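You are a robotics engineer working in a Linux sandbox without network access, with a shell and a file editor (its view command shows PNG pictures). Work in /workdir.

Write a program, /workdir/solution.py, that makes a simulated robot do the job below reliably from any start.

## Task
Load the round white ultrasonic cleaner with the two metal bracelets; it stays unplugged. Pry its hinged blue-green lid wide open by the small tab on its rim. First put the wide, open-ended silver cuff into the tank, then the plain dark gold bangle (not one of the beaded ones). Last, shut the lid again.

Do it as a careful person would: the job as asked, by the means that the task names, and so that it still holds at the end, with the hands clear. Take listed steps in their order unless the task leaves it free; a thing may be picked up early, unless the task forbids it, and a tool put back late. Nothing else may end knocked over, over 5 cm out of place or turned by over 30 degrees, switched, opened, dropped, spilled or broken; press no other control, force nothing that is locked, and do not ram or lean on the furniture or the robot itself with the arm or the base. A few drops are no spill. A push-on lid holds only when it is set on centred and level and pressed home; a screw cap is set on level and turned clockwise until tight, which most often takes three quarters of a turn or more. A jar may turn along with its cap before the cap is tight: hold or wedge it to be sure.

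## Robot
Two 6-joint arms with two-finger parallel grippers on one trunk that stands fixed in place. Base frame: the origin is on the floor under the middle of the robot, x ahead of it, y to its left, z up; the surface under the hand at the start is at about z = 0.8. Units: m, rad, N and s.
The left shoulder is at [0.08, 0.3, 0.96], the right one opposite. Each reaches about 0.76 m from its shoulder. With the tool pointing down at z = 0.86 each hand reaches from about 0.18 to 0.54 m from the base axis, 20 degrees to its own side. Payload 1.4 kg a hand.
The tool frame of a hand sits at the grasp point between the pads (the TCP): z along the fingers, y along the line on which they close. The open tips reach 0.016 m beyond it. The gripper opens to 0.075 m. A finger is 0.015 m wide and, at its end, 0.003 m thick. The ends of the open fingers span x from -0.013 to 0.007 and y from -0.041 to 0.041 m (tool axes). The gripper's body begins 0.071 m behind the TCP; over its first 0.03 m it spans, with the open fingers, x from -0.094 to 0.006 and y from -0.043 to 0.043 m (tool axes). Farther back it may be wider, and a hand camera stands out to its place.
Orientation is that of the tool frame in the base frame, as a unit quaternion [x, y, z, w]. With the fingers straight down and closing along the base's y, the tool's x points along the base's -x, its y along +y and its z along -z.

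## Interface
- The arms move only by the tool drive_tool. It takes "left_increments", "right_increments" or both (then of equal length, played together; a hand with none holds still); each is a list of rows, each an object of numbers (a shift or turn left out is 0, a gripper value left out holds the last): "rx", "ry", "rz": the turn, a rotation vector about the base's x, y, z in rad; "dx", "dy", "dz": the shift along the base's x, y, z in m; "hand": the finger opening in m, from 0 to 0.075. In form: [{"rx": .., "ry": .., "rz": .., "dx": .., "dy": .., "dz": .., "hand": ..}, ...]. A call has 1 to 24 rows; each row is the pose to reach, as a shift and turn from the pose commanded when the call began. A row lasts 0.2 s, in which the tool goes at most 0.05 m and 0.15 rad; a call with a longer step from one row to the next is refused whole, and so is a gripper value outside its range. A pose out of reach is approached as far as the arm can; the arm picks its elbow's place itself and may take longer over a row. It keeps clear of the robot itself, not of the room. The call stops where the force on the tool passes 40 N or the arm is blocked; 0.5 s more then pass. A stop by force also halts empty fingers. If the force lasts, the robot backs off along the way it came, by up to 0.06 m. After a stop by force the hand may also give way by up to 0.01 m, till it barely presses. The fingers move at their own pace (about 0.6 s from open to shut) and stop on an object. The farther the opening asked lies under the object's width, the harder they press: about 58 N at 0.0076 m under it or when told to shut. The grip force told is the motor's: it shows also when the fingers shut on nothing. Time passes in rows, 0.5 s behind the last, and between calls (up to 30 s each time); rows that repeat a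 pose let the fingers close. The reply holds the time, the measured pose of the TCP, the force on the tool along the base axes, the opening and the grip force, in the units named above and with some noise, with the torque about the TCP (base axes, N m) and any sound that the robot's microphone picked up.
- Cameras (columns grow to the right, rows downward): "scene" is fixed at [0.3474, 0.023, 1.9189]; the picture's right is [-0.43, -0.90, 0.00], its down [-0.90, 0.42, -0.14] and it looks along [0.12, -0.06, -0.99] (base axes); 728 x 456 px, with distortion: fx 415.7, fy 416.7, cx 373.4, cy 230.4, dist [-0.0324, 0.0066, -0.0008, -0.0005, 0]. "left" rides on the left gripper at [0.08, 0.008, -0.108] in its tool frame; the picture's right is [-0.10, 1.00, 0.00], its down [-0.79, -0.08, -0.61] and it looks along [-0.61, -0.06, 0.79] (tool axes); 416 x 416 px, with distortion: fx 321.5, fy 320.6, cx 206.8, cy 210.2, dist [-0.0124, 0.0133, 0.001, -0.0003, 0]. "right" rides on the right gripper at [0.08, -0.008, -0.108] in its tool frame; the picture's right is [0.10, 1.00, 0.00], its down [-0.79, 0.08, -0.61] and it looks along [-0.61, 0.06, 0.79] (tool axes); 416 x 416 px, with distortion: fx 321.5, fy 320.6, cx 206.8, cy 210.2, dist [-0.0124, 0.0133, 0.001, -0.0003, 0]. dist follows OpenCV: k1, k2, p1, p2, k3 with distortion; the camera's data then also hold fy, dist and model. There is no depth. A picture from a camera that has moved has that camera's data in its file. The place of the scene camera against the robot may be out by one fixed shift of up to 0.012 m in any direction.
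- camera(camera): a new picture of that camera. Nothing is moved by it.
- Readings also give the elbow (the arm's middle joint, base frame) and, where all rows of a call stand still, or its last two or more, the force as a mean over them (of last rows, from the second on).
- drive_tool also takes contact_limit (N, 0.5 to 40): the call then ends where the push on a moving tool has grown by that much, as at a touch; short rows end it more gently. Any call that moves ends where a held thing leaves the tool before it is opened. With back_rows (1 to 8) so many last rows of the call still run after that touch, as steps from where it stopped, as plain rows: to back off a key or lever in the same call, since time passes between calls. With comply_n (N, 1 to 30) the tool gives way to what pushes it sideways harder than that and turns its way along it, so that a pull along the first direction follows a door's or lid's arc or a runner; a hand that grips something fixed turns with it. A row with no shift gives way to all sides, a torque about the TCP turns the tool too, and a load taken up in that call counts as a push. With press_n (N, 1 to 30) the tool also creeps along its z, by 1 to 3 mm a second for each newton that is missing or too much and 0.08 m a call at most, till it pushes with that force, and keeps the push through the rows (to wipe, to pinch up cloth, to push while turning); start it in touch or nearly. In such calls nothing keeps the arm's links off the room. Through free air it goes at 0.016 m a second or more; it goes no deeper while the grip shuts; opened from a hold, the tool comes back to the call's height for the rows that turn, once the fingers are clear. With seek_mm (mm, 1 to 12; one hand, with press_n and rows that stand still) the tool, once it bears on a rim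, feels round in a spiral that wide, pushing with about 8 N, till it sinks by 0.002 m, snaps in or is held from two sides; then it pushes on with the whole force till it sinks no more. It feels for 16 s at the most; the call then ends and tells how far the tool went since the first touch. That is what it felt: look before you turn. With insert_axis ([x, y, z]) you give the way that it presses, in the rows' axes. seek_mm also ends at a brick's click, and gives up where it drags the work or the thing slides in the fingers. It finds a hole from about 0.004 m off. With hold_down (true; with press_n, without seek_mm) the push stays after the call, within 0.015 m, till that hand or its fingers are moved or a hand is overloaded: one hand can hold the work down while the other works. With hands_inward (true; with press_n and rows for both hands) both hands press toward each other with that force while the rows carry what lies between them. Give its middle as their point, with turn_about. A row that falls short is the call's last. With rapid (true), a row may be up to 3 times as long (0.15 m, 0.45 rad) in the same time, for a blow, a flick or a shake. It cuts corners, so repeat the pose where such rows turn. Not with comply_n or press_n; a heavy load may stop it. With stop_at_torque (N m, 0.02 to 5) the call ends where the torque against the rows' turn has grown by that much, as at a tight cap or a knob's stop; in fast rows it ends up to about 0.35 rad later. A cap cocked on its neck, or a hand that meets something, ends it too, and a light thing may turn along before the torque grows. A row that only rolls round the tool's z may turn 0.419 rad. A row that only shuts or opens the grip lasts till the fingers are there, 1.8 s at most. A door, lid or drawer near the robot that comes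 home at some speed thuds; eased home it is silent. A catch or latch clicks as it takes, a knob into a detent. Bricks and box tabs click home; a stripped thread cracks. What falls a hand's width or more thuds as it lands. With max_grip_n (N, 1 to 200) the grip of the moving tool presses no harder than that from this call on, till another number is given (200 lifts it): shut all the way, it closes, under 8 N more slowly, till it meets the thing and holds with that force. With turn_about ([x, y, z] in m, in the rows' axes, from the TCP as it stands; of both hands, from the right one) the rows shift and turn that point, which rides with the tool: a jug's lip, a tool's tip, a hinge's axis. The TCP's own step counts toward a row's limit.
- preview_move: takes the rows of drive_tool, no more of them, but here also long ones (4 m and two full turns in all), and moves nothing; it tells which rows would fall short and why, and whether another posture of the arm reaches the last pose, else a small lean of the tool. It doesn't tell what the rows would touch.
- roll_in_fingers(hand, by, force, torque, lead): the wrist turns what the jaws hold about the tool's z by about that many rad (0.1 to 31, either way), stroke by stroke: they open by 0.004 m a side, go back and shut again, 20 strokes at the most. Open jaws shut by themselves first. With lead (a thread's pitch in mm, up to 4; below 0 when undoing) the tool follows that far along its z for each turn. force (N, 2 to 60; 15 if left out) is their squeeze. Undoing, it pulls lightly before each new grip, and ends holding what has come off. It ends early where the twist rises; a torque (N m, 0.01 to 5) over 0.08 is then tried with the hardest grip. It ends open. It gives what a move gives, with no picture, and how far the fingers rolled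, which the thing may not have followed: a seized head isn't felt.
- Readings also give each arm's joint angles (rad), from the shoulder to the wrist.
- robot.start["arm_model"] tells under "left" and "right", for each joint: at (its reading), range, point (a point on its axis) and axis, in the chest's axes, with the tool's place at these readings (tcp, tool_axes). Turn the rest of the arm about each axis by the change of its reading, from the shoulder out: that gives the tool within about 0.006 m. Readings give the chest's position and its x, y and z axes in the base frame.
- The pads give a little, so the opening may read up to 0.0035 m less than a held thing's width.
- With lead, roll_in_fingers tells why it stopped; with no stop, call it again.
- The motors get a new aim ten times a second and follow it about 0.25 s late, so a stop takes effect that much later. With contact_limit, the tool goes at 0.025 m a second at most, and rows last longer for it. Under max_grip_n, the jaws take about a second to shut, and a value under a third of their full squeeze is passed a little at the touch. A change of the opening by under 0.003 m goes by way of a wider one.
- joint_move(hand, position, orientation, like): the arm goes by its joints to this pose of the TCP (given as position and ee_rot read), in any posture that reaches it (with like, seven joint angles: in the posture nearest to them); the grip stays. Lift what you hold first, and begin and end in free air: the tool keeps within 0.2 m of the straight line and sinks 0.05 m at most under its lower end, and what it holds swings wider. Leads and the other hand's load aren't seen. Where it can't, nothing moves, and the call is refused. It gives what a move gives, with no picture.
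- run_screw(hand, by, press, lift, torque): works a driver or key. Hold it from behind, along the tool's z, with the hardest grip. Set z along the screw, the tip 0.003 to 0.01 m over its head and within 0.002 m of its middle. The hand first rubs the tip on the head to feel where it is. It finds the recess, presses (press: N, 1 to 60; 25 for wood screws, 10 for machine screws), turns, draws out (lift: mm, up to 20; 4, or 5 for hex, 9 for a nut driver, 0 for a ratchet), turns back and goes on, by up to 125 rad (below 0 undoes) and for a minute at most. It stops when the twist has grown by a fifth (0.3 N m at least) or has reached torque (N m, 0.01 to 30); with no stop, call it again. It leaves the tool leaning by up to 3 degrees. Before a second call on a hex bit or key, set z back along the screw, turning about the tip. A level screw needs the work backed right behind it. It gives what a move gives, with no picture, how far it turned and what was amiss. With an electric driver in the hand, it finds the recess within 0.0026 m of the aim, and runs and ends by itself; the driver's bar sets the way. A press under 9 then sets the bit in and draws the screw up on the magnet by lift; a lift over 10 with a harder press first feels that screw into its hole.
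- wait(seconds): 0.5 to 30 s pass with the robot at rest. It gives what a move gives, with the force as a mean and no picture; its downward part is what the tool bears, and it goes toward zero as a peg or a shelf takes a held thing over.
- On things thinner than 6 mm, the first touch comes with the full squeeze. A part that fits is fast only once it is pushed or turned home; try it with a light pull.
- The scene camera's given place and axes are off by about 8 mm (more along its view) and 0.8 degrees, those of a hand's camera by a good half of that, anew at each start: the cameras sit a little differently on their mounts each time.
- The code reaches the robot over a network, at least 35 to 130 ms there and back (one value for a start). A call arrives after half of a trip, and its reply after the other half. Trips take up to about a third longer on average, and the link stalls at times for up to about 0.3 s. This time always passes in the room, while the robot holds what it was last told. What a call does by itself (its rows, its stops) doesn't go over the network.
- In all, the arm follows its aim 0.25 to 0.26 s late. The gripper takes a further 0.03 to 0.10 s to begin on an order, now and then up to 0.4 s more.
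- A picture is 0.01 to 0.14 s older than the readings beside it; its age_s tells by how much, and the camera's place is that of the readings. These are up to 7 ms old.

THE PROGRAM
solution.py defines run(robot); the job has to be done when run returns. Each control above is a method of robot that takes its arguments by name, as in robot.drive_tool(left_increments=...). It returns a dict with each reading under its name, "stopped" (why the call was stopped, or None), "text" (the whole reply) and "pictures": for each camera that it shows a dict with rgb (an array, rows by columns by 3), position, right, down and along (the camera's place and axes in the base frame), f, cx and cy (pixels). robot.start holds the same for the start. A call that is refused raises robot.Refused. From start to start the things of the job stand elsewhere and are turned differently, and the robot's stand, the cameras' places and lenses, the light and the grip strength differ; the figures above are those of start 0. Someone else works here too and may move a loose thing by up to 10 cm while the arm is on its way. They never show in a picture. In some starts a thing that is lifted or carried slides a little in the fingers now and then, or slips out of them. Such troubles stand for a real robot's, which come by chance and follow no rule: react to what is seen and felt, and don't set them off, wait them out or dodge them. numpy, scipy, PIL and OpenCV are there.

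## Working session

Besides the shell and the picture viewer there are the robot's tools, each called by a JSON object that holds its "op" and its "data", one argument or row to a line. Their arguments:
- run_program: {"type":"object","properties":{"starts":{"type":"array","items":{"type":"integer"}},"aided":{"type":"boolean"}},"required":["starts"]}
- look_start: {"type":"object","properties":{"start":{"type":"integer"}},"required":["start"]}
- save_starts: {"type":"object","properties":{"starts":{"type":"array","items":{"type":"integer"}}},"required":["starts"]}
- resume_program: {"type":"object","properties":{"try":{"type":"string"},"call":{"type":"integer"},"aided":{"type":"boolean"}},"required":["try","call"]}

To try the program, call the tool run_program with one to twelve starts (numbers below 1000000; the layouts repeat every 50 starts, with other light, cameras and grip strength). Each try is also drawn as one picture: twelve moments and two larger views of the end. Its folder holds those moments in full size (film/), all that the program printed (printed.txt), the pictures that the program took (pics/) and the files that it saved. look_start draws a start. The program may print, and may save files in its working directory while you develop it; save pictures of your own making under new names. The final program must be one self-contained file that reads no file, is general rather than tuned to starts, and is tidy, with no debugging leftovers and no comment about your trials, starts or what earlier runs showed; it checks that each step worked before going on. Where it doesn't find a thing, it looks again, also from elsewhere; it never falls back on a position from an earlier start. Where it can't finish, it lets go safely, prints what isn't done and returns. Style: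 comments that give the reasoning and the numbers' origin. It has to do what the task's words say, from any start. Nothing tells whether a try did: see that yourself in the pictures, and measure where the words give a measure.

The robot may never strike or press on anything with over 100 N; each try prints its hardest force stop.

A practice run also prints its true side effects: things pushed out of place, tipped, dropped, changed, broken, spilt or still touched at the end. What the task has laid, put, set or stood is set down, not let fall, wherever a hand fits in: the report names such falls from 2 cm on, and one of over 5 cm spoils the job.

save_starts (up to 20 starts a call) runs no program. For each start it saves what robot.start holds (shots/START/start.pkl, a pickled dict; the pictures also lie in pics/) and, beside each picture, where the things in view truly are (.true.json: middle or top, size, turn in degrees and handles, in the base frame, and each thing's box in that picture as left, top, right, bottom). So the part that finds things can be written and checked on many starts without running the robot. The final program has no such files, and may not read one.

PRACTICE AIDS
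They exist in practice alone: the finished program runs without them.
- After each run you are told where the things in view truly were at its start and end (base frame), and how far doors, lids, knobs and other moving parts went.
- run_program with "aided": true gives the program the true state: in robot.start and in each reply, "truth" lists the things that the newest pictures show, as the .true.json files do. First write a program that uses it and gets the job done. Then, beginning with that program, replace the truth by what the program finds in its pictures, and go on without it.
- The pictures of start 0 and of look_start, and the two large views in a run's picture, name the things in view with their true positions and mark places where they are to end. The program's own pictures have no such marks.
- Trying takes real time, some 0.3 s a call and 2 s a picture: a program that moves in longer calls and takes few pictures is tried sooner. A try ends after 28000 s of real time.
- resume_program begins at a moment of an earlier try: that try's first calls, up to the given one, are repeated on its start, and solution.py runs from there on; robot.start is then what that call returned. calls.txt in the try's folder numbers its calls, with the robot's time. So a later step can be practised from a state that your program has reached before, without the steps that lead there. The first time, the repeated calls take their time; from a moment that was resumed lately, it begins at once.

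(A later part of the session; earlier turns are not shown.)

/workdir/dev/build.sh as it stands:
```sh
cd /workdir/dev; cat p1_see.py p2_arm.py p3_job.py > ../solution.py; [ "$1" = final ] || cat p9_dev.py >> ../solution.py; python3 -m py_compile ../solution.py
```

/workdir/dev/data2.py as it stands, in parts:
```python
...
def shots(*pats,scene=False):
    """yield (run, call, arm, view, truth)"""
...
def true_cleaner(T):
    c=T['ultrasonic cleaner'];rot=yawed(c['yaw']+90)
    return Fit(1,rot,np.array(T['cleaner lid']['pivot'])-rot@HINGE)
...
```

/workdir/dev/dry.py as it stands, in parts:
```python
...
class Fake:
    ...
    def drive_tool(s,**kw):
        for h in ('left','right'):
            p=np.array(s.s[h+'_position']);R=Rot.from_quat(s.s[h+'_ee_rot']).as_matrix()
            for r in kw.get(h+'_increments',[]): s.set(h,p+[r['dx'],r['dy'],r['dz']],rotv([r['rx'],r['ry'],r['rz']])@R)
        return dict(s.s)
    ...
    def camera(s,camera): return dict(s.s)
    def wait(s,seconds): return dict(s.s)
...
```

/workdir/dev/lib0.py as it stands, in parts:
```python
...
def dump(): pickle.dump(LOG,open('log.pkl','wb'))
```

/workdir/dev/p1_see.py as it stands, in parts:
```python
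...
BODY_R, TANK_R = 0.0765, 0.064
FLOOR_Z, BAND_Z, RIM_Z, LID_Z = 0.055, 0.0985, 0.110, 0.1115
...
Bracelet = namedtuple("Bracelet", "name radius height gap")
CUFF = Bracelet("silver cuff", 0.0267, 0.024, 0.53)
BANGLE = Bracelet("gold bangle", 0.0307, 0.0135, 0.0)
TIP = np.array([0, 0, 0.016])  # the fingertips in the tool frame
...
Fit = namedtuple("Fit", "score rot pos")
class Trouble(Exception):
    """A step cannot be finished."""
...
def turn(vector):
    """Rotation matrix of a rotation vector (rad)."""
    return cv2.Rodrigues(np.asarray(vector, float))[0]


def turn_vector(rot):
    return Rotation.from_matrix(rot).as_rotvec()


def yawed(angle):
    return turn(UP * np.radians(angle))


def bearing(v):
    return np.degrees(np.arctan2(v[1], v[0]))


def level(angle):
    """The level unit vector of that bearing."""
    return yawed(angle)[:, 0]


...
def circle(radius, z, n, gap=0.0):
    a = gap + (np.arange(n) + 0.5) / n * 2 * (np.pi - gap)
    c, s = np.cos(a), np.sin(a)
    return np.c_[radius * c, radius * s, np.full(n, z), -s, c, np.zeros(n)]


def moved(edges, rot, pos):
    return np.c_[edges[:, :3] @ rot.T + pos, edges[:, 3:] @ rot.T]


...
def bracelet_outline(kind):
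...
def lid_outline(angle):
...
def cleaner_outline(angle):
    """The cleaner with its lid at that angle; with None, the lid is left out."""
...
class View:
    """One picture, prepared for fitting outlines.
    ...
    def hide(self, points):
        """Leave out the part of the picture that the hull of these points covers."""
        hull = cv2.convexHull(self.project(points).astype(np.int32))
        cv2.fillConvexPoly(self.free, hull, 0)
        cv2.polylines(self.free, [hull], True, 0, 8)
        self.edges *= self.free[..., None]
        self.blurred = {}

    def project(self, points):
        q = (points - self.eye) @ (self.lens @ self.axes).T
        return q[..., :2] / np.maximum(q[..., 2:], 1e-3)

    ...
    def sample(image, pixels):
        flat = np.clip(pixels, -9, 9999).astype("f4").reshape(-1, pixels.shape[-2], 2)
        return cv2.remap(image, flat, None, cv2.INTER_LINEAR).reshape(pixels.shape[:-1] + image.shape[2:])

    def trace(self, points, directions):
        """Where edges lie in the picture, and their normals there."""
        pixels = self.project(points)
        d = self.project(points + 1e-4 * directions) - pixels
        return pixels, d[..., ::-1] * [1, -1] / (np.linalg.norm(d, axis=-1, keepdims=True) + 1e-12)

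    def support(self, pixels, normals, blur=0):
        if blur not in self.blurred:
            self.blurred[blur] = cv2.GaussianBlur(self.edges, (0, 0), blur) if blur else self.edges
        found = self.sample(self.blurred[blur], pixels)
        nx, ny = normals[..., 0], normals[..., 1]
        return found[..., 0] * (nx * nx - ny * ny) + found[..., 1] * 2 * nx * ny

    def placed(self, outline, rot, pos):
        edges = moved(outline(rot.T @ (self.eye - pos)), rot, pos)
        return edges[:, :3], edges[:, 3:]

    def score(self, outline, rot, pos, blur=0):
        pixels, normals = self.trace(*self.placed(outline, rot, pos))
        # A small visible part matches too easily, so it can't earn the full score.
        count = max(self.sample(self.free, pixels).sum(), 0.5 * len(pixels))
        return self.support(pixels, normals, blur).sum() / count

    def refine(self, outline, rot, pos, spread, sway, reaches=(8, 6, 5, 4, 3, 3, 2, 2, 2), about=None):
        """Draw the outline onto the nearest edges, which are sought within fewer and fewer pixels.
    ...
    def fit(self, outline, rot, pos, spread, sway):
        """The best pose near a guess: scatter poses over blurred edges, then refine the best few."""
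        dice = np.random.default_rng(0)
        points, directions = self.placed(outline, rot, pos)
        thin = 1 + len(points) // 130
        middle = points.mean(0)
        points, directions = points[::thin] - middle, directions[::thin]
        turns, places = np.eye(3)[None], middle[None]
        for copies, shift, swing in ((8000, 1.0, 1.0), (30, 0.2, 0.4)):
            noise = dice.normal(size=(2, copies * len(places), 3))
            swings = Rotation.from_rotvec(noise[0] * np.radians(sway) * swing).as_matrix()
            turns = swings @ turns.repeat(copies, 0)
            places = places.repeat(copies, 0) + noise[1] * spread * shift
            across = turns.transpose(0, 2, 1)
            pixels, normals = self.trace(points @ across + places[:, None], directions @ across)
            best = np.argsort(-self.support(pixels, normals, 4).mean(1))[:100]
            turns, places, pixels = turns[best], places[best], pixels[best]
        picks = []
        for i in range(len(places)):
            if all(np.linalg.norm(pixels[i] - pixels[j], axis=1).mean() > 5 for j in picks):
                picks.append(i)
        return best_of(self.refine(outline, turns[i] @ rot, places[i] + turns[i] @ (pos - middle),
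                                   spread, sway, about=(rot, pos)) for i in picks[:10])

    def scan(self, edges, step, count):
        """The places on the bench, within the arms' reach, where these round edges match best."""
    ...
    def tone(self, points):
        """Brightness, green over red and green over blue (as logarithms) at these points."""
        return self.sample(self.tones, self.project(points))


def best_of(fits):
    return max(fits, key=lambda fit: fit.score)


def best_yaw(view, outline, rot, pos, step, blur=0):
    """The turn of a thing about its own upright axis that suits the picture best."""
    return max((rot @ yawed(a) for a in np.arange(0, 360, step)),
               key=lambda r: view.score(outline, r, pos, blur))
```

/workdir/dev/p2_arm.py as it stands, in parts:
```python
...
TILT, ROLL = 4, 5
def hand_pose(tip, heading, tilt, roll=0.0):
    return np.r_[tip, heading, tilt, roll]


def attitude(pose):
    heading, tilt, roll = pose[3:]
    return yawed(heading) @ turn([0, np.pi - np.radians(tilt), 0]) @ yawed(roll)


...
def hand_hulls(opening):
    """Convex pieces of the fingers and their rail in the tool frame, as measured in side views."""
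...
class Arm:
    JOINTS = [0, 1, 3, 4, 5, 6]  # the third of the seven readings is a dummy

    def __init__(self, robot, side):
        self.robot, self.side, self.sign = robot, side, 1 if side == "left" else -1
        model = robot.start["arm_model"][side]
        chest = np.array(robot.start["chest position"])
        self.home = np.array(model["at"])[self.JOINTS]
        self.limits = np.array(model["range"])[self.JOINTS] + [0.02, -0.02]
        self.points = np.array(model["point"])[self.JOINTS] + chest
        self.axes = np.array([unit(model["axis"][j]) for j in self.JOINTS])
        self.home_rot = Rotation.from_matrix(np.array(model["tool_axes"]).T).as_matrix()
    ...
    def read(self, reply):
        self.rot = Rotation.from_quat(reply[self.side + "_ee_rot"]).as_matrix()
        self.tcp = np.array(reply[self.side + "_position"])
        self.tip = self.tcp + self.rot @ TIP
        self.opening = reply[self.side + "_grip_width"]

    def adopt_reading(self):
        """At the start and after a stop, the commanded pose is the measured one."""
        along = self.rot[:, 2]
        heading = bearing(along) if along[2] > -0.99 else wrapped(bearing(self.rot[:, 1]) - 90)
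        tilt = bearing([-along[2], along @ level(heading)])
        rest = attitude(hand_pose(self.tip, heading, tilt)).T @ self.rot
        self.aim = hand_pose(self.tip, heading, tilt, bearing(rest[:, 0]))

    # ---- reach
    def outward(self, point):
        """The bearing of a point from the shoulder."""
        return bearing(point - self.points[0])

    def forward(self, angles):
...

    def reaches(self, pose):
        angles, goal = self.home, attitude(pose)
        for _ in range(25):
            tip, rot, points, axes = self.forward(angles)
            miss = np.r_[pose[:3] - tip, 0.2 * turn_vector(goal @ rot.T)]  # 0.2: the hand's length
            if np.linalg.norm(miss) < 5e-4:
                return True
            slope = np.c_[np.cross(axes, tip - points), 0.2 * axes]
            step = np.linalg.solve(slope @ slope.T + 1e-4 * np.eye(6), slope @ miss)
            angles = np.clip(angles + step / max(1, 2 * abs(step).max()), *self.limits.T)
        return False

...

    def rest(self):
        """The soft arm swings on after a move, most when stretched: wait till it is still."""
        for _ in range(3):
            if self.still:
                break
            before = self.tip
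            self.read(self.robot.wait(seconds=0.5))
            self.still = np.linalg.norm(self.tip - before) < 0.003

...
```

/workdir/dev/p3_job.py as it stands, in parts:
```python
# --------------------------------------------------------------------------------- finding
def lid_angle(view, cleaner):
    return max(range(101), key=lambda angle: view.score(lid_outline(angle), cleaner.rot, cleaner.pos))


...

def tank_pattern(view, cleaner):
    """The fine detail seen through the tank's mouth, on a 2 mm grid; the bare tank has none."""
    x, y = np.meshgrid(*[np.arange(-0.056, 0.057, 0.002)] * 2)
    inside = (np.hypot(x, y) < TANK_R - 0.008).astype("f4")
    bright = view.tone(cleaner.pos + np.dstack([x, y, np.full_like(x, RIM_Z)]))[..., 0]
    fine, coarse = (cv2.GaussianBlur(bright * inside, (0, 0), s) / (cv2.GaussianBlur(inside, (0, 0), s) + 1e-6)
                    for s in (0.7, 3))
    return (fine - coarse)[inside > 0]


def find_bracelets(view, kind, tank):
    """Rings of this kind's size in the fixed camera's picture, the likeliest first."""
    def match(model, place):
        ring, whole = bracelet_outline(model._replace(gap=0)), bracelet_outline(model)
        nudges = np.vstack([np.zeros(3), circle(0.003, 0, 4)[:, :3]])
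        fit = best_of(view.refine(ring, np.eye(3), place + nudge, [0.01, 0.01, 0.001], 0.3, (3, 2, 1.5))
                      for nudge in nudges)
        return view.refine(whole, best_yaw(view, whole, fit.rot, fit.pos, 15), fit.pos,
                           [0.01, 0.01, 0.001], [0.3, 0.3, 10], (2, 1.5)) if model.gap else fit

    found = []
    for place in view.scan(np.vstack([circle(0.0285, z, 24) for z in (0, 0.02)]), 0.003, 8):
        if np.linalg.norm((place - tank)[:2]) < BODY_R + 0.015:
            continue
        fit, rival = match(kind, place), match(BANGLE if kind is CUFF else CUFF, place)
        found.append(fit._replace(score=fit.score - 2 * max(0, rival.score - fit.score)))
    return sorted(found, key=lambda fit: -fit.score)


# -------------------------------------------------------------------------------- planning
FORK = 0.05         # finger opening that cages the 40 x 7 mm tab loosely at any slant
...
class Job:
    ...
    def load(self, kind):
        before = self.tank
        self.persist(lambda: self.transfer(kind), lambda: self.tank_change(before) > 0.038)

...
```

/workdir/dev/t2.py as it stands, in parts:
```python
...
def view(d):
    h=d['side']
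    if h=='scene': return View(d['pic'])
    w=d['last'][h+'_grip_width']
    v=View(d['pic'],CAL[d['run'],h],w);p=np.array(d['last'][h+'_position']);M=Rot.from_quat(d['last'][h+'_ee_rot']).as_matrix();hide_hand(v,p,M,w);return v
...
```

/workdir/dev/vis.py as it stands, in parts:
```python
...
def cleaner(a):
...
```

```bash
cd /workdir && cat > solution.py <<'E'
import numpy as np
from scipy.spatial.transform import Rotation as R
def run(robot):
    np.set_printoptions(precision=4,suppress=True,linewidth=200)
    h='left'
    def show(tag,r):
        t=[x for x in r.get('truth',[]) if x['name']=='cleaner lid']
        rot=R.from_quat(r[h+'_ee_rot']).as_matrix();tip=r[h+'_position']+0.016*rot[:,2]
        print(tag,tip,t[0]['now'],'thud' in r['text'])
    robot.camera(camera=h)
    show('w',robot.wait(seconds=0.5))
    for i in range(5): show('z',robot.drive_tool(left_increments=[dict(dz=-0.003)]))
    for i in range(10): show('x',robot.drive_tool(left_increments=[dict(dx=-0.0015)]))
E
```

```text
(no output)
```

{"op": "resume_program", "data": {
  "try": "013_start13",
  "call": 80,
  "aided": true
}}

```text
start 13: the program ran to its end; ended at 143 s after 17 calls; force stops 0; side effects: sonic lid is still touched; picture: runs/014_start13/film.png
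truly, at the start (base frame, m): cleaner lid middle [0.559, 0.0, 0.916], turned to -0.0 degrees (shut 0.0, open 100.0); silver cuff middle [0.418, -0.183, 0.812], turned -126.0 degrees; gold bangle middle [0.481, 0.133, 0.806], turned 171.0 degrees; plain brass bar middle [0.645, 0.38, 0.803], turned -90.0 degrees; flower brooch middle [0.672, 0.195, 0.81], turned -90.0 degrees; cleaner start key middle [0.459, 0.0, 0.854], slid to -0.0 (shut 0.0, open 0.002); repair tray middle [0.7, 0.2, 0.807], turned -90.0 degrees; ultrasonic cleaner middle [0.543, 0.0, 0.855], turned -90.0 degrees; flower glass bead middle [0.744, -0.296, 0.808], turned 18.0 degrees; foil glass bead middle [0.747, -0.282, 0.809], turned -98.0 degrees; flat oval glass bead middle [0.755, -0.325, 0.807], turned -38.0 degrees; heart bead middle [0.756, -0.269, 0.806], turned -82.0 degrees; sponge middle [0.69, 0.52, 0.816]; bronze coin bead middle [0.764, -0.285, 0.806], turned -115.0 degrees; small heart bead middle [0.767, -0.299, 0.809], turned -20.0 degrees; faceted crystal bead middle [0.771, -0.329, 0.809], turned -100.0 degrees
truly, at the end (base frame, m): cleaner lid middle [0.559, 0.0, 0.922], turned to 4.3 degrees (shut 0.0, open 100.0); silver cuff middle [0.578, -0.005, 0.867], turned -116.0 degrees; gold bangle middle [0.572, 0.124, 0.806], turned -172.0 degrees; cleaner start key middle [0.459, 0.0, 0.854], slid to -0.0 (shut 0.0, open 0.002); ultrasonic cleaner middle [0.543, 0.0, 0.855], turned -90.0 degrees; ultrasonic cleaner cord middle [0.721, 0.017, 0.818]; flower brooch middle [0.672, 0.195, 0.81], turned -90.0 degrees; repair tray middle [0.7, 0.2, 0.807], turned -90.0 degrees; long packet of beads middle [0.803, -0.139, 0.803], turned -87.0 degrees; ultrasonic cleaner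 plug middle [0.849, 0.0, 0.821], turned -90.0 degrees; heart bead middle [0.756, -0.269, 0.806], turned -82.0 degrees; foil glass bead middle [0.747, -0.282, 0.809], turned -98.0 degrees; plain brass bar middle [0.645, 0.38, 0.803], turned -90.0 degrees; flower glass bead middle [0.744, -0.296, 0.808], turned 18.0 degrees
truly, parts that move: cleaner lid turns from 0 (shut) to 100 (open) degrees: -0 at the start, -0 to 93.8 on the way, 4.3 at the end; cleaner start key slides from 0 (shut) to 2 (open) mm: -0 at the start, -0 to -0 on the way, -0 at the end
w [0.4857 0.0019 0.9692] 13.6 False
z [0.4857 0.0018 0.9654] 12.5 False
z [0.4856 0.0016 0.9636] 12.0 False
z [0.4849 0.0013 0.9599] 10.8 False
z [0.4849 0.0013 0.9573] 9.9 False
z [0.4846 0.0012 0.9544] 9.1 False
x [0.4838 0.0022 0.953 ] 8.5 False
x [0.4823 0.0023 0.9515] 8.0 False
x [0.4806 0.0023 0.9501] 7.4 False
x [0.4795 0.0026 0.9488] 6.9 False
x [0.4786 0.0032 0.9476] 6.4 False
x [0.4777 0.0027 0.9478] 6.3 False
x [0.4761 0.0032 0.946 ] 5.7 False
x [0.4744 0.0035 0.9443] 5.0 False
x [0.4728 0.004  0.9435] 4.6 False
x [0.4709 0.0031 0.9429] 4.3 False
```

```bash
cd /workdir/dev && cat > t11.py <<'E'
from data2 import *
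# collect close views with their well-fitted poses
S=[]
for run,i,a,look,T in shots('013_*','012_start[0145]'):
    ang=T['cleaner lid']['now'];c=true_cleaner(T);d=np.linalg.norm((a.tip-c.pos)[:2]);spec=None
    if abs(a.opening-.05)<.002 and ang<1 and 0.12<d<0.25 and i<20: spec=('cleaner',0,c)
    elif abs(a.opening-.05)<.002 and ang>85 and a.tip[2]>1.06 and abs(a.tip[1]-c.pos[1])>.03 and d<.2: spec=('lid',ang,c)
    elif a.opening<.01 and d<0.06: spec=('tank',ang,c)
    elif abs(a.opening-.04)<.002:
        k=CUFF if a.side=='right' else BANGLE;t=T[k.name];p=np.r_[t['centre'][:2],.8]
        spec=(k.name,k._replace(gap=0)[:],Fit(1,np.eye(3),p))
    if not spec: continue
    v=look();o={'cleaner':cleaner_outline,'tank':cleaner_outline,'lid':lid_outline}.get(spec[0],lambda k:bracelet_outline(Bracelet(*k)))(spec[1])
    f=best_of(v.fit(o,spec[2].rot,spec[2].pos,s,3) for s in (.008,.018))
    S.append((run,i,spec[0],spec[1],a.robot.camera(camera=a.side)['pictures'][a.side],v.eye,v.axes,[h@a.rot.T+a.tcp for h in hand_hulls(a.opening)],f[:],spec[2][:]))
pickle.dump(S,open('views.pkl','wb'))
for k in sorted({s[2] for s in S}):
    r=np.array([np.r_[s[8][0],(s[8][2]-s[9][2])*1000,np.degrees(turn_vector(s[8][1]@s[9][1].T))] for s in S if s[2]==k])
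    print(k,len(r),np.sort(r[:,0])[:5],'max',abs(r[:,1:]).max(0).round(),'sd',r[:,1:].std(0).round(1))
E
time python3 t11.py
```

```text
cleaner 30 [0.662 0.749 0.855 0.882 0.895] max [23. 28. 42.  8.  4.  4.] sd [ 7.  12.1 16.3  4.2  1.3  1.8]
gold bangle 30 [0.996 1.005 1.033 1.036 1.038] max [ 9.  6. 20.  2.  5.  0.] sd [2.4 2.  7.7 1.1 1.8 0. ]
lid 42 [0.987 1.093 1.108 1.114 1.128] max [13. 22. 33.  2.  4.  3.] sd [ 5.3  8.  11.7  1.2  1.6  1.1]
silver cuff 32 [0.245 0.709 0.732 0.745 0.76 ] max [ 7.  6. 16.  3.  3.  0.] sd [3.7 3.2 7.1 1.  1.7 0. ]
tank 26 [0.784 0.786 0.791 0.825 0.827] max [16. 33. 22.  6.  6.  5.] sd [ 5.5 13.   8.2  2.3  2.1  2. ]
real	1m22.221s
user	1m19.147s
sys	0m4.660s
```

```bash
cd /workdir/dev && cat > t12.py <<'E'
from data2 import *
from multiprocessing import Pool
cv2.setNumThreads(1)
S=[s for s in pickle.load(open('views.pkl','rb')) if s[8][0]>0.7]
def mk(stages,keep,npick,npts):
  def fit(self, outline, rot, pos, spread, sway):
        dice = np.random.default_rng(0)
        points, directions = self.placed(outline, rot, pos)
        thin = 1 + len(points) // npts
        middle = points.mean(0)
        points, directions = points[::thin] - middle, directions[::thin]
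        turns, places = np.eye(3)[None], middle[None]
        for copies, shift, swing,blur in stages:
            noise = dice.normal(size=(2, copies * len(places), 3))
            swings = Rotation.from_rotvec(noise[0] * np.radians(sway) * swing).as_matrix()
            turns = swings @ turns.repeat(copies, 0)
            places = places.repeat(copies, 0) + noise[1] * spread * shift
            across = turns.transpose(0, 2, 1)
            pixels, normals = self.trace(points @ across + places[:, None], directions @ across)
            best = np.argsort(-self.support(pixels, normals, blur).mean(1))[:keep]
            turns, places, pixels = turns[best], places[best], pixels[best]
        picks = []
        for i in range(len(places)):
            if len(picks)<npick and all(np.linalg.norm(pixels[i] - pixels[j], axis=1).mean() > 5 for j in picks):
                picks.append(i)
        return best_of(self.refine(outline, turns[i] @ rot, places[i] + turns[i] @ (pos - middle),
                                   spread, sway, about=(rot, pos)) for i in picks)
  return fit
V={'v0':(mk(((8000,1,1,4),(30,.2,.4,4)),100,10,130),.016),
   'v1':(mk(((16000,1,1,4),(20,.2,.4,4),(15,.1,.3,3)),300,10,130),.024),
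   'v2':(mk(((16000,1,1,7),(20,.2,.4,5),(15,.1,.3,3)),300,10,130),.024)}
def one(j):
    s=S[j];v=View(s[4],s[5],s[6]);[v.hide(h) for h in s[7]]
    o={'cleaner':cleaner_outline,'tank':cleaner_outline,'lid':lid_outline}.get(s[2],lambda k:bracelet_outline(Bracelet(*k)))(s[3])
    g=np.random.default_rng(j);d=0.03*level(g.uniform(0,360));out=[]
    for n,(f,sp) in V.items():
        t=time.time();r=f(v,o,yawed(g.normal()*1.5)@s[9][1],s[9][2]+d,sp if ' ' not in s[2] else np.array([sp,sp,.012]),3)
        out+=[r.score,s[8][0],time.time()-t]
    return out
R=np.array(Pool(2).map(one,range(len(S))))
best=R[:,[0,1,3,6]].max(1)
for k in sorted({s[2] for s in S}):
    m=np.array([s[2]==k for s in S])
    print(k,m.sum(),[(n,R[m,3*i][R[m,3*i]<best[m]-0.06].round(2).tolist(),R[m,3*i+2].mean().round(1).item()) for i,n in enumerate(V)])
E
time OMP_NUM_THREADS=1 OPENBLAS_NUM_THREADS=1 python3 t12.py
```

```text
cleaner 29 [('v0', [0.55, 0.88, 0.74, 0.54], 0.3), ('v1', [0.89], 0.5), ('v2', [], 0.5)]
gold bangle 30 [('v0', [], 0.2), ('v1', [], 0.3), ('v2', [], 0.3)]
lid 42 [('v0', [1.15, 1.15, 0.87, 1.16, 1.08, 1.12, 1.1, 1.14, 1.13, 1.08], 0.3), ('v1', [], 0.5), ('v2', [1.09], 0.5)]
silver cuff 31 [('v0', [0.75], 0.2), ('v1', [0.76], 0.3), ('v2', [], 0.3)]
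tank 26 [('v0', [0.75], 0.4), ('v1', [], 0.6), ('v2', [], 0.6)]
real	1m31.463s
user	2m45.319s
sys	0m13.377s
```

```bash
cd /workdir/dev && python3 - <<'E'
s=open('p1_see.py').read()
s=s.replace("for copies, shift, swing in ((8000, 1.0, 1.0), (30, 0.2, 0.4)):","for copies, shift, swing, blur in ((16000, 1.0, 1.0, 7), (20, 0.2, 0.4, 5), (15, 0.1, 0.3, 3)):")
s=s.replace("self.support(pixels, normals, 4).mean(1))[:100]","self.support(pixels, normals, blur).mean(1))[:300]")
s=s.replace("            if all(np.linalg.norm(pixels[i]","            if len(picks) < 10 and all(np.linalg.norm(pixels[i]").replace("for i in picks[:10])","for i in picks)")
open('p1_see.py','w').write(s)

s=open('p2_arm.py').read()
s=s.replace('''is a dummy
''','''is a dummy
    LAG = np.array([0.002, 0.010, 0.008, 0.005, 0.003, 0.004])  # rad by which friction holds each back
''')
s=s.replace('''        self.aim = hand_pose(self.tip, heading, tilt, bearing(rest[:, 0]))
''','''        self.aim = hand_pose(self.tip, heading, tilt, bearing(rest[:, 0]))
        self.command = self.rot, self.tcp
        self.angles, self.lead = self.solve(self.aim)[0], np.zeros(6)
''')
a=s.index("    def reaches(");b=s.index("    def rest(")
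s=s[:a]+'''    def solve(self, pose):
        """Joint angles for a pose, and whether they reach it."""
        angles, goal = self.home, attitude(pose)
        for _ in range(25):
            tip, rot, points, axes = self.forward(angles)
            miss = np.r_[pose[:3] - tip, 0.2 * turn_vector(goal @ rot.T)]  # 0.2: the hand's length
            if np.linalg.norm(miss) < 1e-4:
                return angles, True
            slope = np.c_[np.cross(axes, tip - points), 0.2 * axes]
            step = np.linalg.solve(slope @ slope.T + 1e-4 * np.eye(6), slope @ miss)
            angles = np.clip(angles + step / max(1, 2 * abs(step).max()), *self.limits.T)
        return angles, False

    def leaned(self, pose, spare=0.0):
        """The pose, tilted as much more as it takes to reach `spare` beyond it; None if too far."""
        beyond = np.r_[spare * level(self.outward(pose[:3])), 0, 0, 0]
        for more in range(30):
            tilted = pose + more * np.eye(6)[TILT]
            if self.solve(tilted + beyond)[1]:
                return tilted
        return None

    def within_reach(self, pose):
        for short in (0, 0.005, 0.01, 0.02):
            nearer = self.leaned(pose - np.r_[short * level(self.outward(pose[:3])), 0, 0, 0])
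            if nearer is not None:
                return nearer
        raise Trouble(f"the {self.side} hand cannot reach {pose[:3].round(2)}")

    # ---- moves
    def commands_through(self, poses, pace):
        """Turn and place of the TCP for each row. Each joint is led by as much as it will lag."""
        steps = []
        for a, b in zip([self.aim] + poses, poses):
            n = 1 + int(max(np.linalg.norm((b - a)[:3]) / pace, abs(b - a)[3:].max() / 6))
            steps += map(self.within_reach, np.linspace(a, b, n + 1)[1:])
        commands = [self.command]
        for self.aim in steps:
            angles = self.solve(self.aim)[0]
            change, self.angles = angles - self.angles, angles
            self.lead = np.clip(self.lead + 5 * change, -self.LAG, self.LAG)
            tip, _, points, axes = self.forward(angles)
            rot = turn(self.lead @ axes) @ attitude(self.aim)
            tcp = self.aim[:3] + self.lead @ np.cross(axes, tip - points) - rot @ TIP
            rot0, tcp0 = commands[-1]
            swing, shift = turn_vector(rot @ rot0.T), tcp - tcp0
            # Keep to a row's limits, and slow down where a stretched elbow would have to whip round.
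            n = 1 + int(max(np.linalg.norm(shift) / 0.048, np.linalg.norm(swing) / 0.14,
                            abs(change).max() / (6 * pace)))
            commands += [(turn(swing * i / n) @ rot0, tcp0 + shift * i / n) for i in range(1, n + 1)]
        return commands[1:]

    def follow(self, poses, pace=0.035, opening=None):
        """Go through these poses by at most `pace` a row."""
        commands = self.commands_through(poses, pace)
        hand = {} if opening is None else {"hand": opening}
        for first in range(0, len(commands), 24):
            part, (rot0, tcp0) = commands[first:first + 24], self.command
            changes = [np.r_[tcp - tcp0, turn_vector(rot @ rot0.T)].tolist() for rot, tcp in part]
            rows = [dict(zip(("dx", "dy", "dz", "rx", "ry", "rz"), change), **hand) for change in changes]
            reply = self.robot.drive_tool(**{self.side + "_increments": rows})
            self.read(reply)
            self.command, self.still = part[-1], False
            if reply["stopped"]:
                self.adopt_reading()
                raise Trouble(f"the {self.side} hand {reply['stopped']}")

'''+s[b:]
open('p2_arm.py','w').write(s)

s=open('p3_job.py').read()
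a=s.index("def lid_angle(");b=s.index("def tank_pattern(")
s=s[:a]+'''def lid_angle(view, cleaner, angles):
    return max(angles, key=lambda angle: view.score(lid_outline(angle), cleaner.rot, cleaner.pos))


def covered(view, cleaner):
    """Whether the front of the tank's mouth shows the lid's blue-green against the white bench."""
    tones = view.tones[::8, ::8].reshape(-1, 3)
    bench = np.median(tones[tones[:, 0] >= np.percentile(tones[:, 0], 75), 1])
    front = moved(circle(0.05, RIM_Z, 20, gap=2.4), cleaner.rot, cleaner.pos)[:, :3]
    return np.median(view.tone(front)[:, 1]) - bench > 0.2


def find_cleaner(view, sway, known=None):
    """The cleaner and its lid's angle, seen from above: rims give the place, console the turn."""
    def drawn_on(angle, rot, pos):
        return view.refine(cleaner_outline(angle), rot, pos, [0.01, 0.01, 0.003 * sway],
                           [sway, sway, 5], (5, 4, 3, 2, 2))

    found = []
    for place in view.scan(np.vstack([circle(BODY_R, RIM_Z, 30), circle(TANK_R, RIM_Z, 30)]), 0.005, 3):
        rot = known.rot if known else best_yaw(view, cleaner_outline(0), np.eye(3), place, 6, 2)
        fit = drawn_on(None if known else 0, rot, place)
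        # The lid rests either shut or, held by its hinge's friction, more than half open.
        angles = [0] if covered(view, fit) else range(45, 101)
        fit = drawn_on(lid_angle(view, fit, angles), fit.rot, fit.pos)
        found.append((fit, lid_angle(view, fit, angles)))
    return max(found, key=lambda pair: pair[0].score)


'''+s[b:]
open('p3_job.py','w').write(s)
E
cat > t13.py <<'E'
from data2 import *
R=[];last=None
for run,i,a,v,T in shots('013_*','012_*',scene=True):
    if run!=last: known=None;last=run;prev=None
    ang=T['cleaner lid']['now']
    if ang==prev and i>20 and run in('013_start12','013_start15','012_start7'): continue
    prev=ang
    f,g=find_cleaner(v,0.3,known);known=f._replace(rot=yawed(bearing(f.rot[:,0])));c=true_cleaner(T)
    tones = v.tones[::8, ::8].reshape(-1, 3)
    bench = np.median(tones[tones[:, 0] >= np.percentile(tones[:, 0], 75), 1])
    t=np.median(v.tone(moved(circle(0.05, RIM_Z, 20, gap=2.4), f.rot, f.pos)[:, :3])[:, 1]) - bench
    R.append(np.r_[ang,g-ang,f.score,t,bearing(f.rot[:,0])-bearing(c.rot[:,0]),(f.pos-c.pos)*1000])
    if abs(g-ang)>3.5:print(run,i,R[-1])
R=np.array(R)
for m in (R[:,0]<10,(R[:,0]>10)&(R[:,0]<85),R[:,0]>85): print(m.sum());print(np.percentile(R[m],[0,50,100],axis=0))
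E
time python3 t13.py
```

```text
37
[[  0.      0.      0.686   0.438  -1.689 -16.408 -11.48   -0.868]
 [  0.      0.      0.853   0.473  -0.02    6.112  -1.278   0.354]
 [  0.      0.      0.918   0.515   0.946  28.67   18.629   0.764]]
21
[[ 59.     -1.3     0.704  -0.217  -1.52  -18.741  -8.35   -0.678]
 [ 75.5     0.2     0.769  -0.191  -0.062  -1.465  -4.555   0.168]
 [ 81.4     2.      0.911  -0.055   0.426  12.841  18.764   1.062]]
56
[[ 90.2    -2.2     0.666  -0.22   -1.616 -18.253 -11.175  -1.175]
 [ 92.7     0.2     0.91   -0.138  -0.081  -1.186  -4.215  -0.033]
 [ 95.7     1.2     0.982  -0.021   0.728  20.335  19.061   0.993]]
real	1m7.703s
user	1m7.887s
sys	0m1.213s
```

```bash
cd /workdir/dev && python3 - <<'E'
s=open('p1_see.py').read()
s=s.replace('''        """Brightness, green over red and green over blue (as logarithms) at these points."""
        return self.sample(self.tones, self.project(points))
''','''        """Brightness, green over red and green over blue at these points, as logarithms.

        They count from the white bench, which makes up the picture's brightest quarter.
        """
        tones = self.tones[::8, ::8].reshape(-1, 3)
        bench = np.median(tones[tones[:, 0] >= np.percentile(tones[:, 0], 75)], axis=0)
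        return self.sample(self.tones, self.project(points)) - bench
''')
open('p1_see.py','w').write(s)

s=open('p3_job.py').read()
a=s.index("def covered(");b=s.index("def find_cleaner(")
s=s[:a]+'''def covered(view, cleaner):
    """Whether the front of the tank's mouth has the lid's green (0.45) or the steel's (under 0)."""
    front = moved(circle(0.05, RIM_Z, 20, gap=2.4), cleaner.rot, cleaner.pos)[:, :3]
    return np.median(view.tone(front)[:, 1]) > 0.2


'''+s[b:]
a=s.index("def find_bracelets(");b=s.index("# -------------------------------------------------------------------------------- planning")
s=s[:a]+'''def find_bracelets(view, kind, cleaner):
    """Smooth-walled rings of this kind on the bench, seen from above; the likeliest first."""
    def match(model, place):
        ring, whole = bracelet_outline(model._replace(gap=0)), bracelet_outline(model)
        spread = [0.01, 0.01, 0.001]
        fit = best_of(view.refine(ring, np.eye(3), place + nudge, spread, 0.3, (3, 2, 1.5))
                      for nudge in np.vstack([np.zeros(3), circle(0.003, 0, 4)[:, :3]]))
        if model.gap:
            rot = best_yaw(view, whole, fit.rot, fit.pos, 15)
            fit = view.refine(whole, rot, fit.pos, spread, [0.3, 0.3, 10], (2, 1.5))
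        return fit

    found = []
    for place in view.scan(np.vstack([circle(0.0285, z, 24) for z in (0, 0.02)]), 0.003, 10):
        if np.linalg.norm((place - cleaner.pos)[:2]) > BODY_R + 0.015:
            fit, other = match(kind, place), match(BANGLE if kind is CUFF else CUFF, place)
            bright, *colour = view.tone(place + circle(0.044, 0, 48)[:, :3]).T
            bare = np.mean((bright > -0.55) & (np.abs(colour).max(0) < 0.15))  # bench, lit or shaded
            # It counts less if the other bracelet suits it better, or if it is amid clutter.
            score = fit.score - 2 * max(0, other.score - fit.score) - 0.4 * max(0, 0.5 - bare)
            found.append(fit._replace(score=score))
    return sorted(found, key=lambda fit: -fit.score)


'''+s[b:]
open('p3_job.py','w').write(s)
E
cat > t14.py <<'E'
from data2 import *
R={CUFF:[],BANGLE:[]};last=None
for run,i,a,v,T in shots(*sys.argv[1:],scene=True):
    if run!=last: known=None;last=run;prev=None
    key=(T['cleaner lid']['now']>50,T[CUFF.name]['centre'],T[BANGLE.name]['centre'])
    if key==prev: continue
    prev=key
    f,g=find_cleaner(v,0.3,known);known=f;c=true_cleaner(T)
    if g<50: continue
    for k in R:
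        F=find_bracelets(v,k,f);p=np.array(T[k.name]['centre'])+f.pos-c.pos;on=p[2]<.83
        t=[x.score for x in F if np.linalg.norm((x.pos-p)[:2])<.02];w=[x for x in F if np.linalg.norm((x.pos-p)[:2])>=.02]
        R[k].append((max(t+[0]) if on else 9,w[0].score))
        if R[k][-1][0]<.62 or w[0].score>.45: print(run,i,k.name,np.array(R[k][-1]),w[0].pos-f.pos)
for k in R: r=np.array(R[k]);print(k.name,len(r),np.sort(r[:,0])[:8],np.sort(r[:,1])[-8:])
E
export OMP_NUM_THREADS=1; python3 t14.py '012_*' > /tmp/a.txt & python3 t14.py '013_*'; wait; cat /tmp/a.txt
```

```text
013_start10 23 silver cuff [0.8   0.661] [-0.04  -0.259  0.001]
013_start10 52 silver cuff [9.    0.483] [-0.093  0.041  0.001]
013_start10 62 silver cuff [9.    0.484] [-0.094  0.038  0.001]
013_start11 23 silver cuff [0.817 0.503] [-0.132 -0.281 -0.   ]
013_start11 54 silver cuff [9.    0.491] [ 0.12  -0.396 -0.   ]
013_start11 64 silver cuff [9.    0.485] [ 0.12  -0.396 -0.   ]
013_start11 95 silver cuff [9.   0.48] [ 0.12  -0.396 -0.   ]
013_start12 24 silver cuff [0.746 0.461] [ 0.115 -0.399  0.   ]
013_start13 22 silver cuff [0.749 0.522] [ 0.197 -0.335 -0.   ]
013_start13 22 gold bangle [0.874 0.598] [-0.145 -0.189 -0.   ]
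013_start13 52 silver cuff [9.    0.545] [ 0.198 -0.335 -0.   ]
013_start13 52 gold bangle [0.872 0.472] [ 0.173 -0.038 -0.   ]
013_start13 62 silver cuff [9.    0.543] [ 0.198 -0.336 -0.   ]
013_start13 62 gold bangle [0.887 0.477] [ 0.172 -0.039 -0.   ]
013_start16 21 silver cuff [0.69  0.622] [-0.124 -0.246 -0.   ]
013_start16 21 gold bangle [0.999 0.457] [ 0.179 -0.052 -0.   ]
013_start16 51 silver cuff [9.    0.482] [ 0.197 -0.337 -0.   ]
013_start16 85 silver cuff [9.    0.492] [ 0.197 -0.336  0.   ]
013_start17 22 silver cuff [0.747 0.553] [0.148 0.026 0.   ]
013_start17 53 silver cuff [9.    0.554] [0.147 0.026 0.   ]
013_start17 83 silver cuff [9.    0.552] [0.148 0.026 0.   ]
013_start7 23 silver cuff [0.645 0.484] [-0.043 -0.154 -0.001]
013_start7 23 gold bangle [0.861 0.543] [-0.008 -0.148 -0.001]
013_start7 33 silver cuff [0.598 0.487] [-0.128 -0.106 -0.001]
013_start7 63 silver cuff [9.    0.478] [ 0.205 -0.342 -0.001]
013_start7 94 silver cuff [9.   0.47] [ 0.205 -0.342 -0.001]
013_start8 23 silver cuff [0.773 0.487] [-0.063 -0.191 -0.001]
013_start8 23 gold bangle [0.958 0.503] [-0.059 -0.191 -0.001]
013_start8 53 silver cuff [9.    0.456] [-0.093  0.038 -0.   ]
013_start8 83 silver cuff [9.    0.481] [-0.093  0.038 -0.   ]
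013_start9 23 silver cuff [0.726 0.556] [-0.106  0.028  0.001]
013_start9 53 silver cuff [9.    0.526] [0.147 0.022 0.001]
013_start9 83 silver cuff [9.    0.517] [0.147 0.022 0.001]
silver cuff 33 [0.598 0.645 0.69  0.724 0.726 0.746 0.747 0.749] [0.543 0.545 0.552 0.553 0.554 0.556 0.622 0.661]
gold bangle 33 [0.856 0.861 0.863 0.872 0.874 0.887 0.902 0.902] [0.43  0.436 0.457 0.472 0.477 0.503 0.543 0.598]
012_start0 23 silver cuff [0.741 0.632] [-0.033 -0.234  0.001]
012_start0 54 silver cuff [9.    0.582] [-0.095  0.027  0.001]
012_start0 84 silver cuff [9.    0.627] [-0.096  0.028  0.001]
012_start1 21 silver cuff [0.928 0.526] [0.149 0.024 0.001]
012_start1 49 silver cuff [9.    0.523] [0.149 0.024 0.001]
012_start1 79 silver cuff [9.    0.525] [0.149 0.024 0.001]
012_start4 21 silver cuff [0.785 0.454] [ 0.191 -0.334  0.001]
012_start4 21 gold bangle [0.974 0.462] [0.172 0.043 0.001]
012_start4 31 silver cuff [0.823 0.469] [0.171 0.044 0.001]
012_start4 62 gold bangle [0.979 0.456] [0.171 0.043 0.001]
012_start4 92 gold bangle [9.    0.468] [0.172 0.043 0.001]
012_start5 23 silver cuff [0.894 0.639] [0.148 0.021 0.001]
012_start5 54 silver cuff [9.    0.633] [0.147 0.021 0.001]
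012_start5 83 silver cuff [9.    0.638] [0.148 0.021 0.001]
012_start6 21 silver cuff [0.798 0.532] [-0.097 -0.046  0.   ]
012_start6 51 silver cuff [9.    0.531] [-0.098 -0.045  0.   ]
012_start6 81 silver cuff [9.    0.532] [-0.098 -0.046  0.   ]
012_start7 21 silver cuff [0.668 0.475] [ 0.205 -0.342 -0.001]
012_start7 21 gold bangle [0.855 0.483] [-0.008 -0.148 -0.001]
012_start7 50 silver cuff [9.    0.471] [ 0.205 -0.342 -0.001]
012_start7 81 silver cuff [9.    0.475] [ 0.205 -0.342 -0.001]
012_start8 20 silver cuff [0.778 0.503] [-0.063 -0.191 -0.001]
012_start8 20 gold bangle [0.956 0.473] [-0.059 -0.191 -0.001]
012_start8 30 silver cuff [0.661 0.489] [-0.141 -0.194 -0.001]
012_start8 30 gold bangle [0.955 0.601] [-0.104 -0.194 -0.001]
012_start8 60 silver cuff [9.    0.476] [-0.093  0.038 -0.001]
012_start8 89 silver cuff [9.    0.468] [-0.093  0.037 -0.001]
012_start9 21 silver cuff [0.719 0.553] [-0.107  0.027  0.001]
012_start9 51 silver cuff [9.    0.552] [-0.108  0.027  0.001]
012_start9 81 silver cuff [9.    0.528] [0.147 0.022 0.001]
silver cuff 26 [0.661 0.668 0.719 0.741 0.778 0.785 0.798 0.823] [0.552 0.553 0.582 0.627 0.632 0.633 0.638 0.639]
gold bangle 26 [0.855 0.863 0.922 0.925 0.955 0.955 0.956 0.972] [0.439 0.449 0.456 0.462 0.468 0.473 0.483 0.601]
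```

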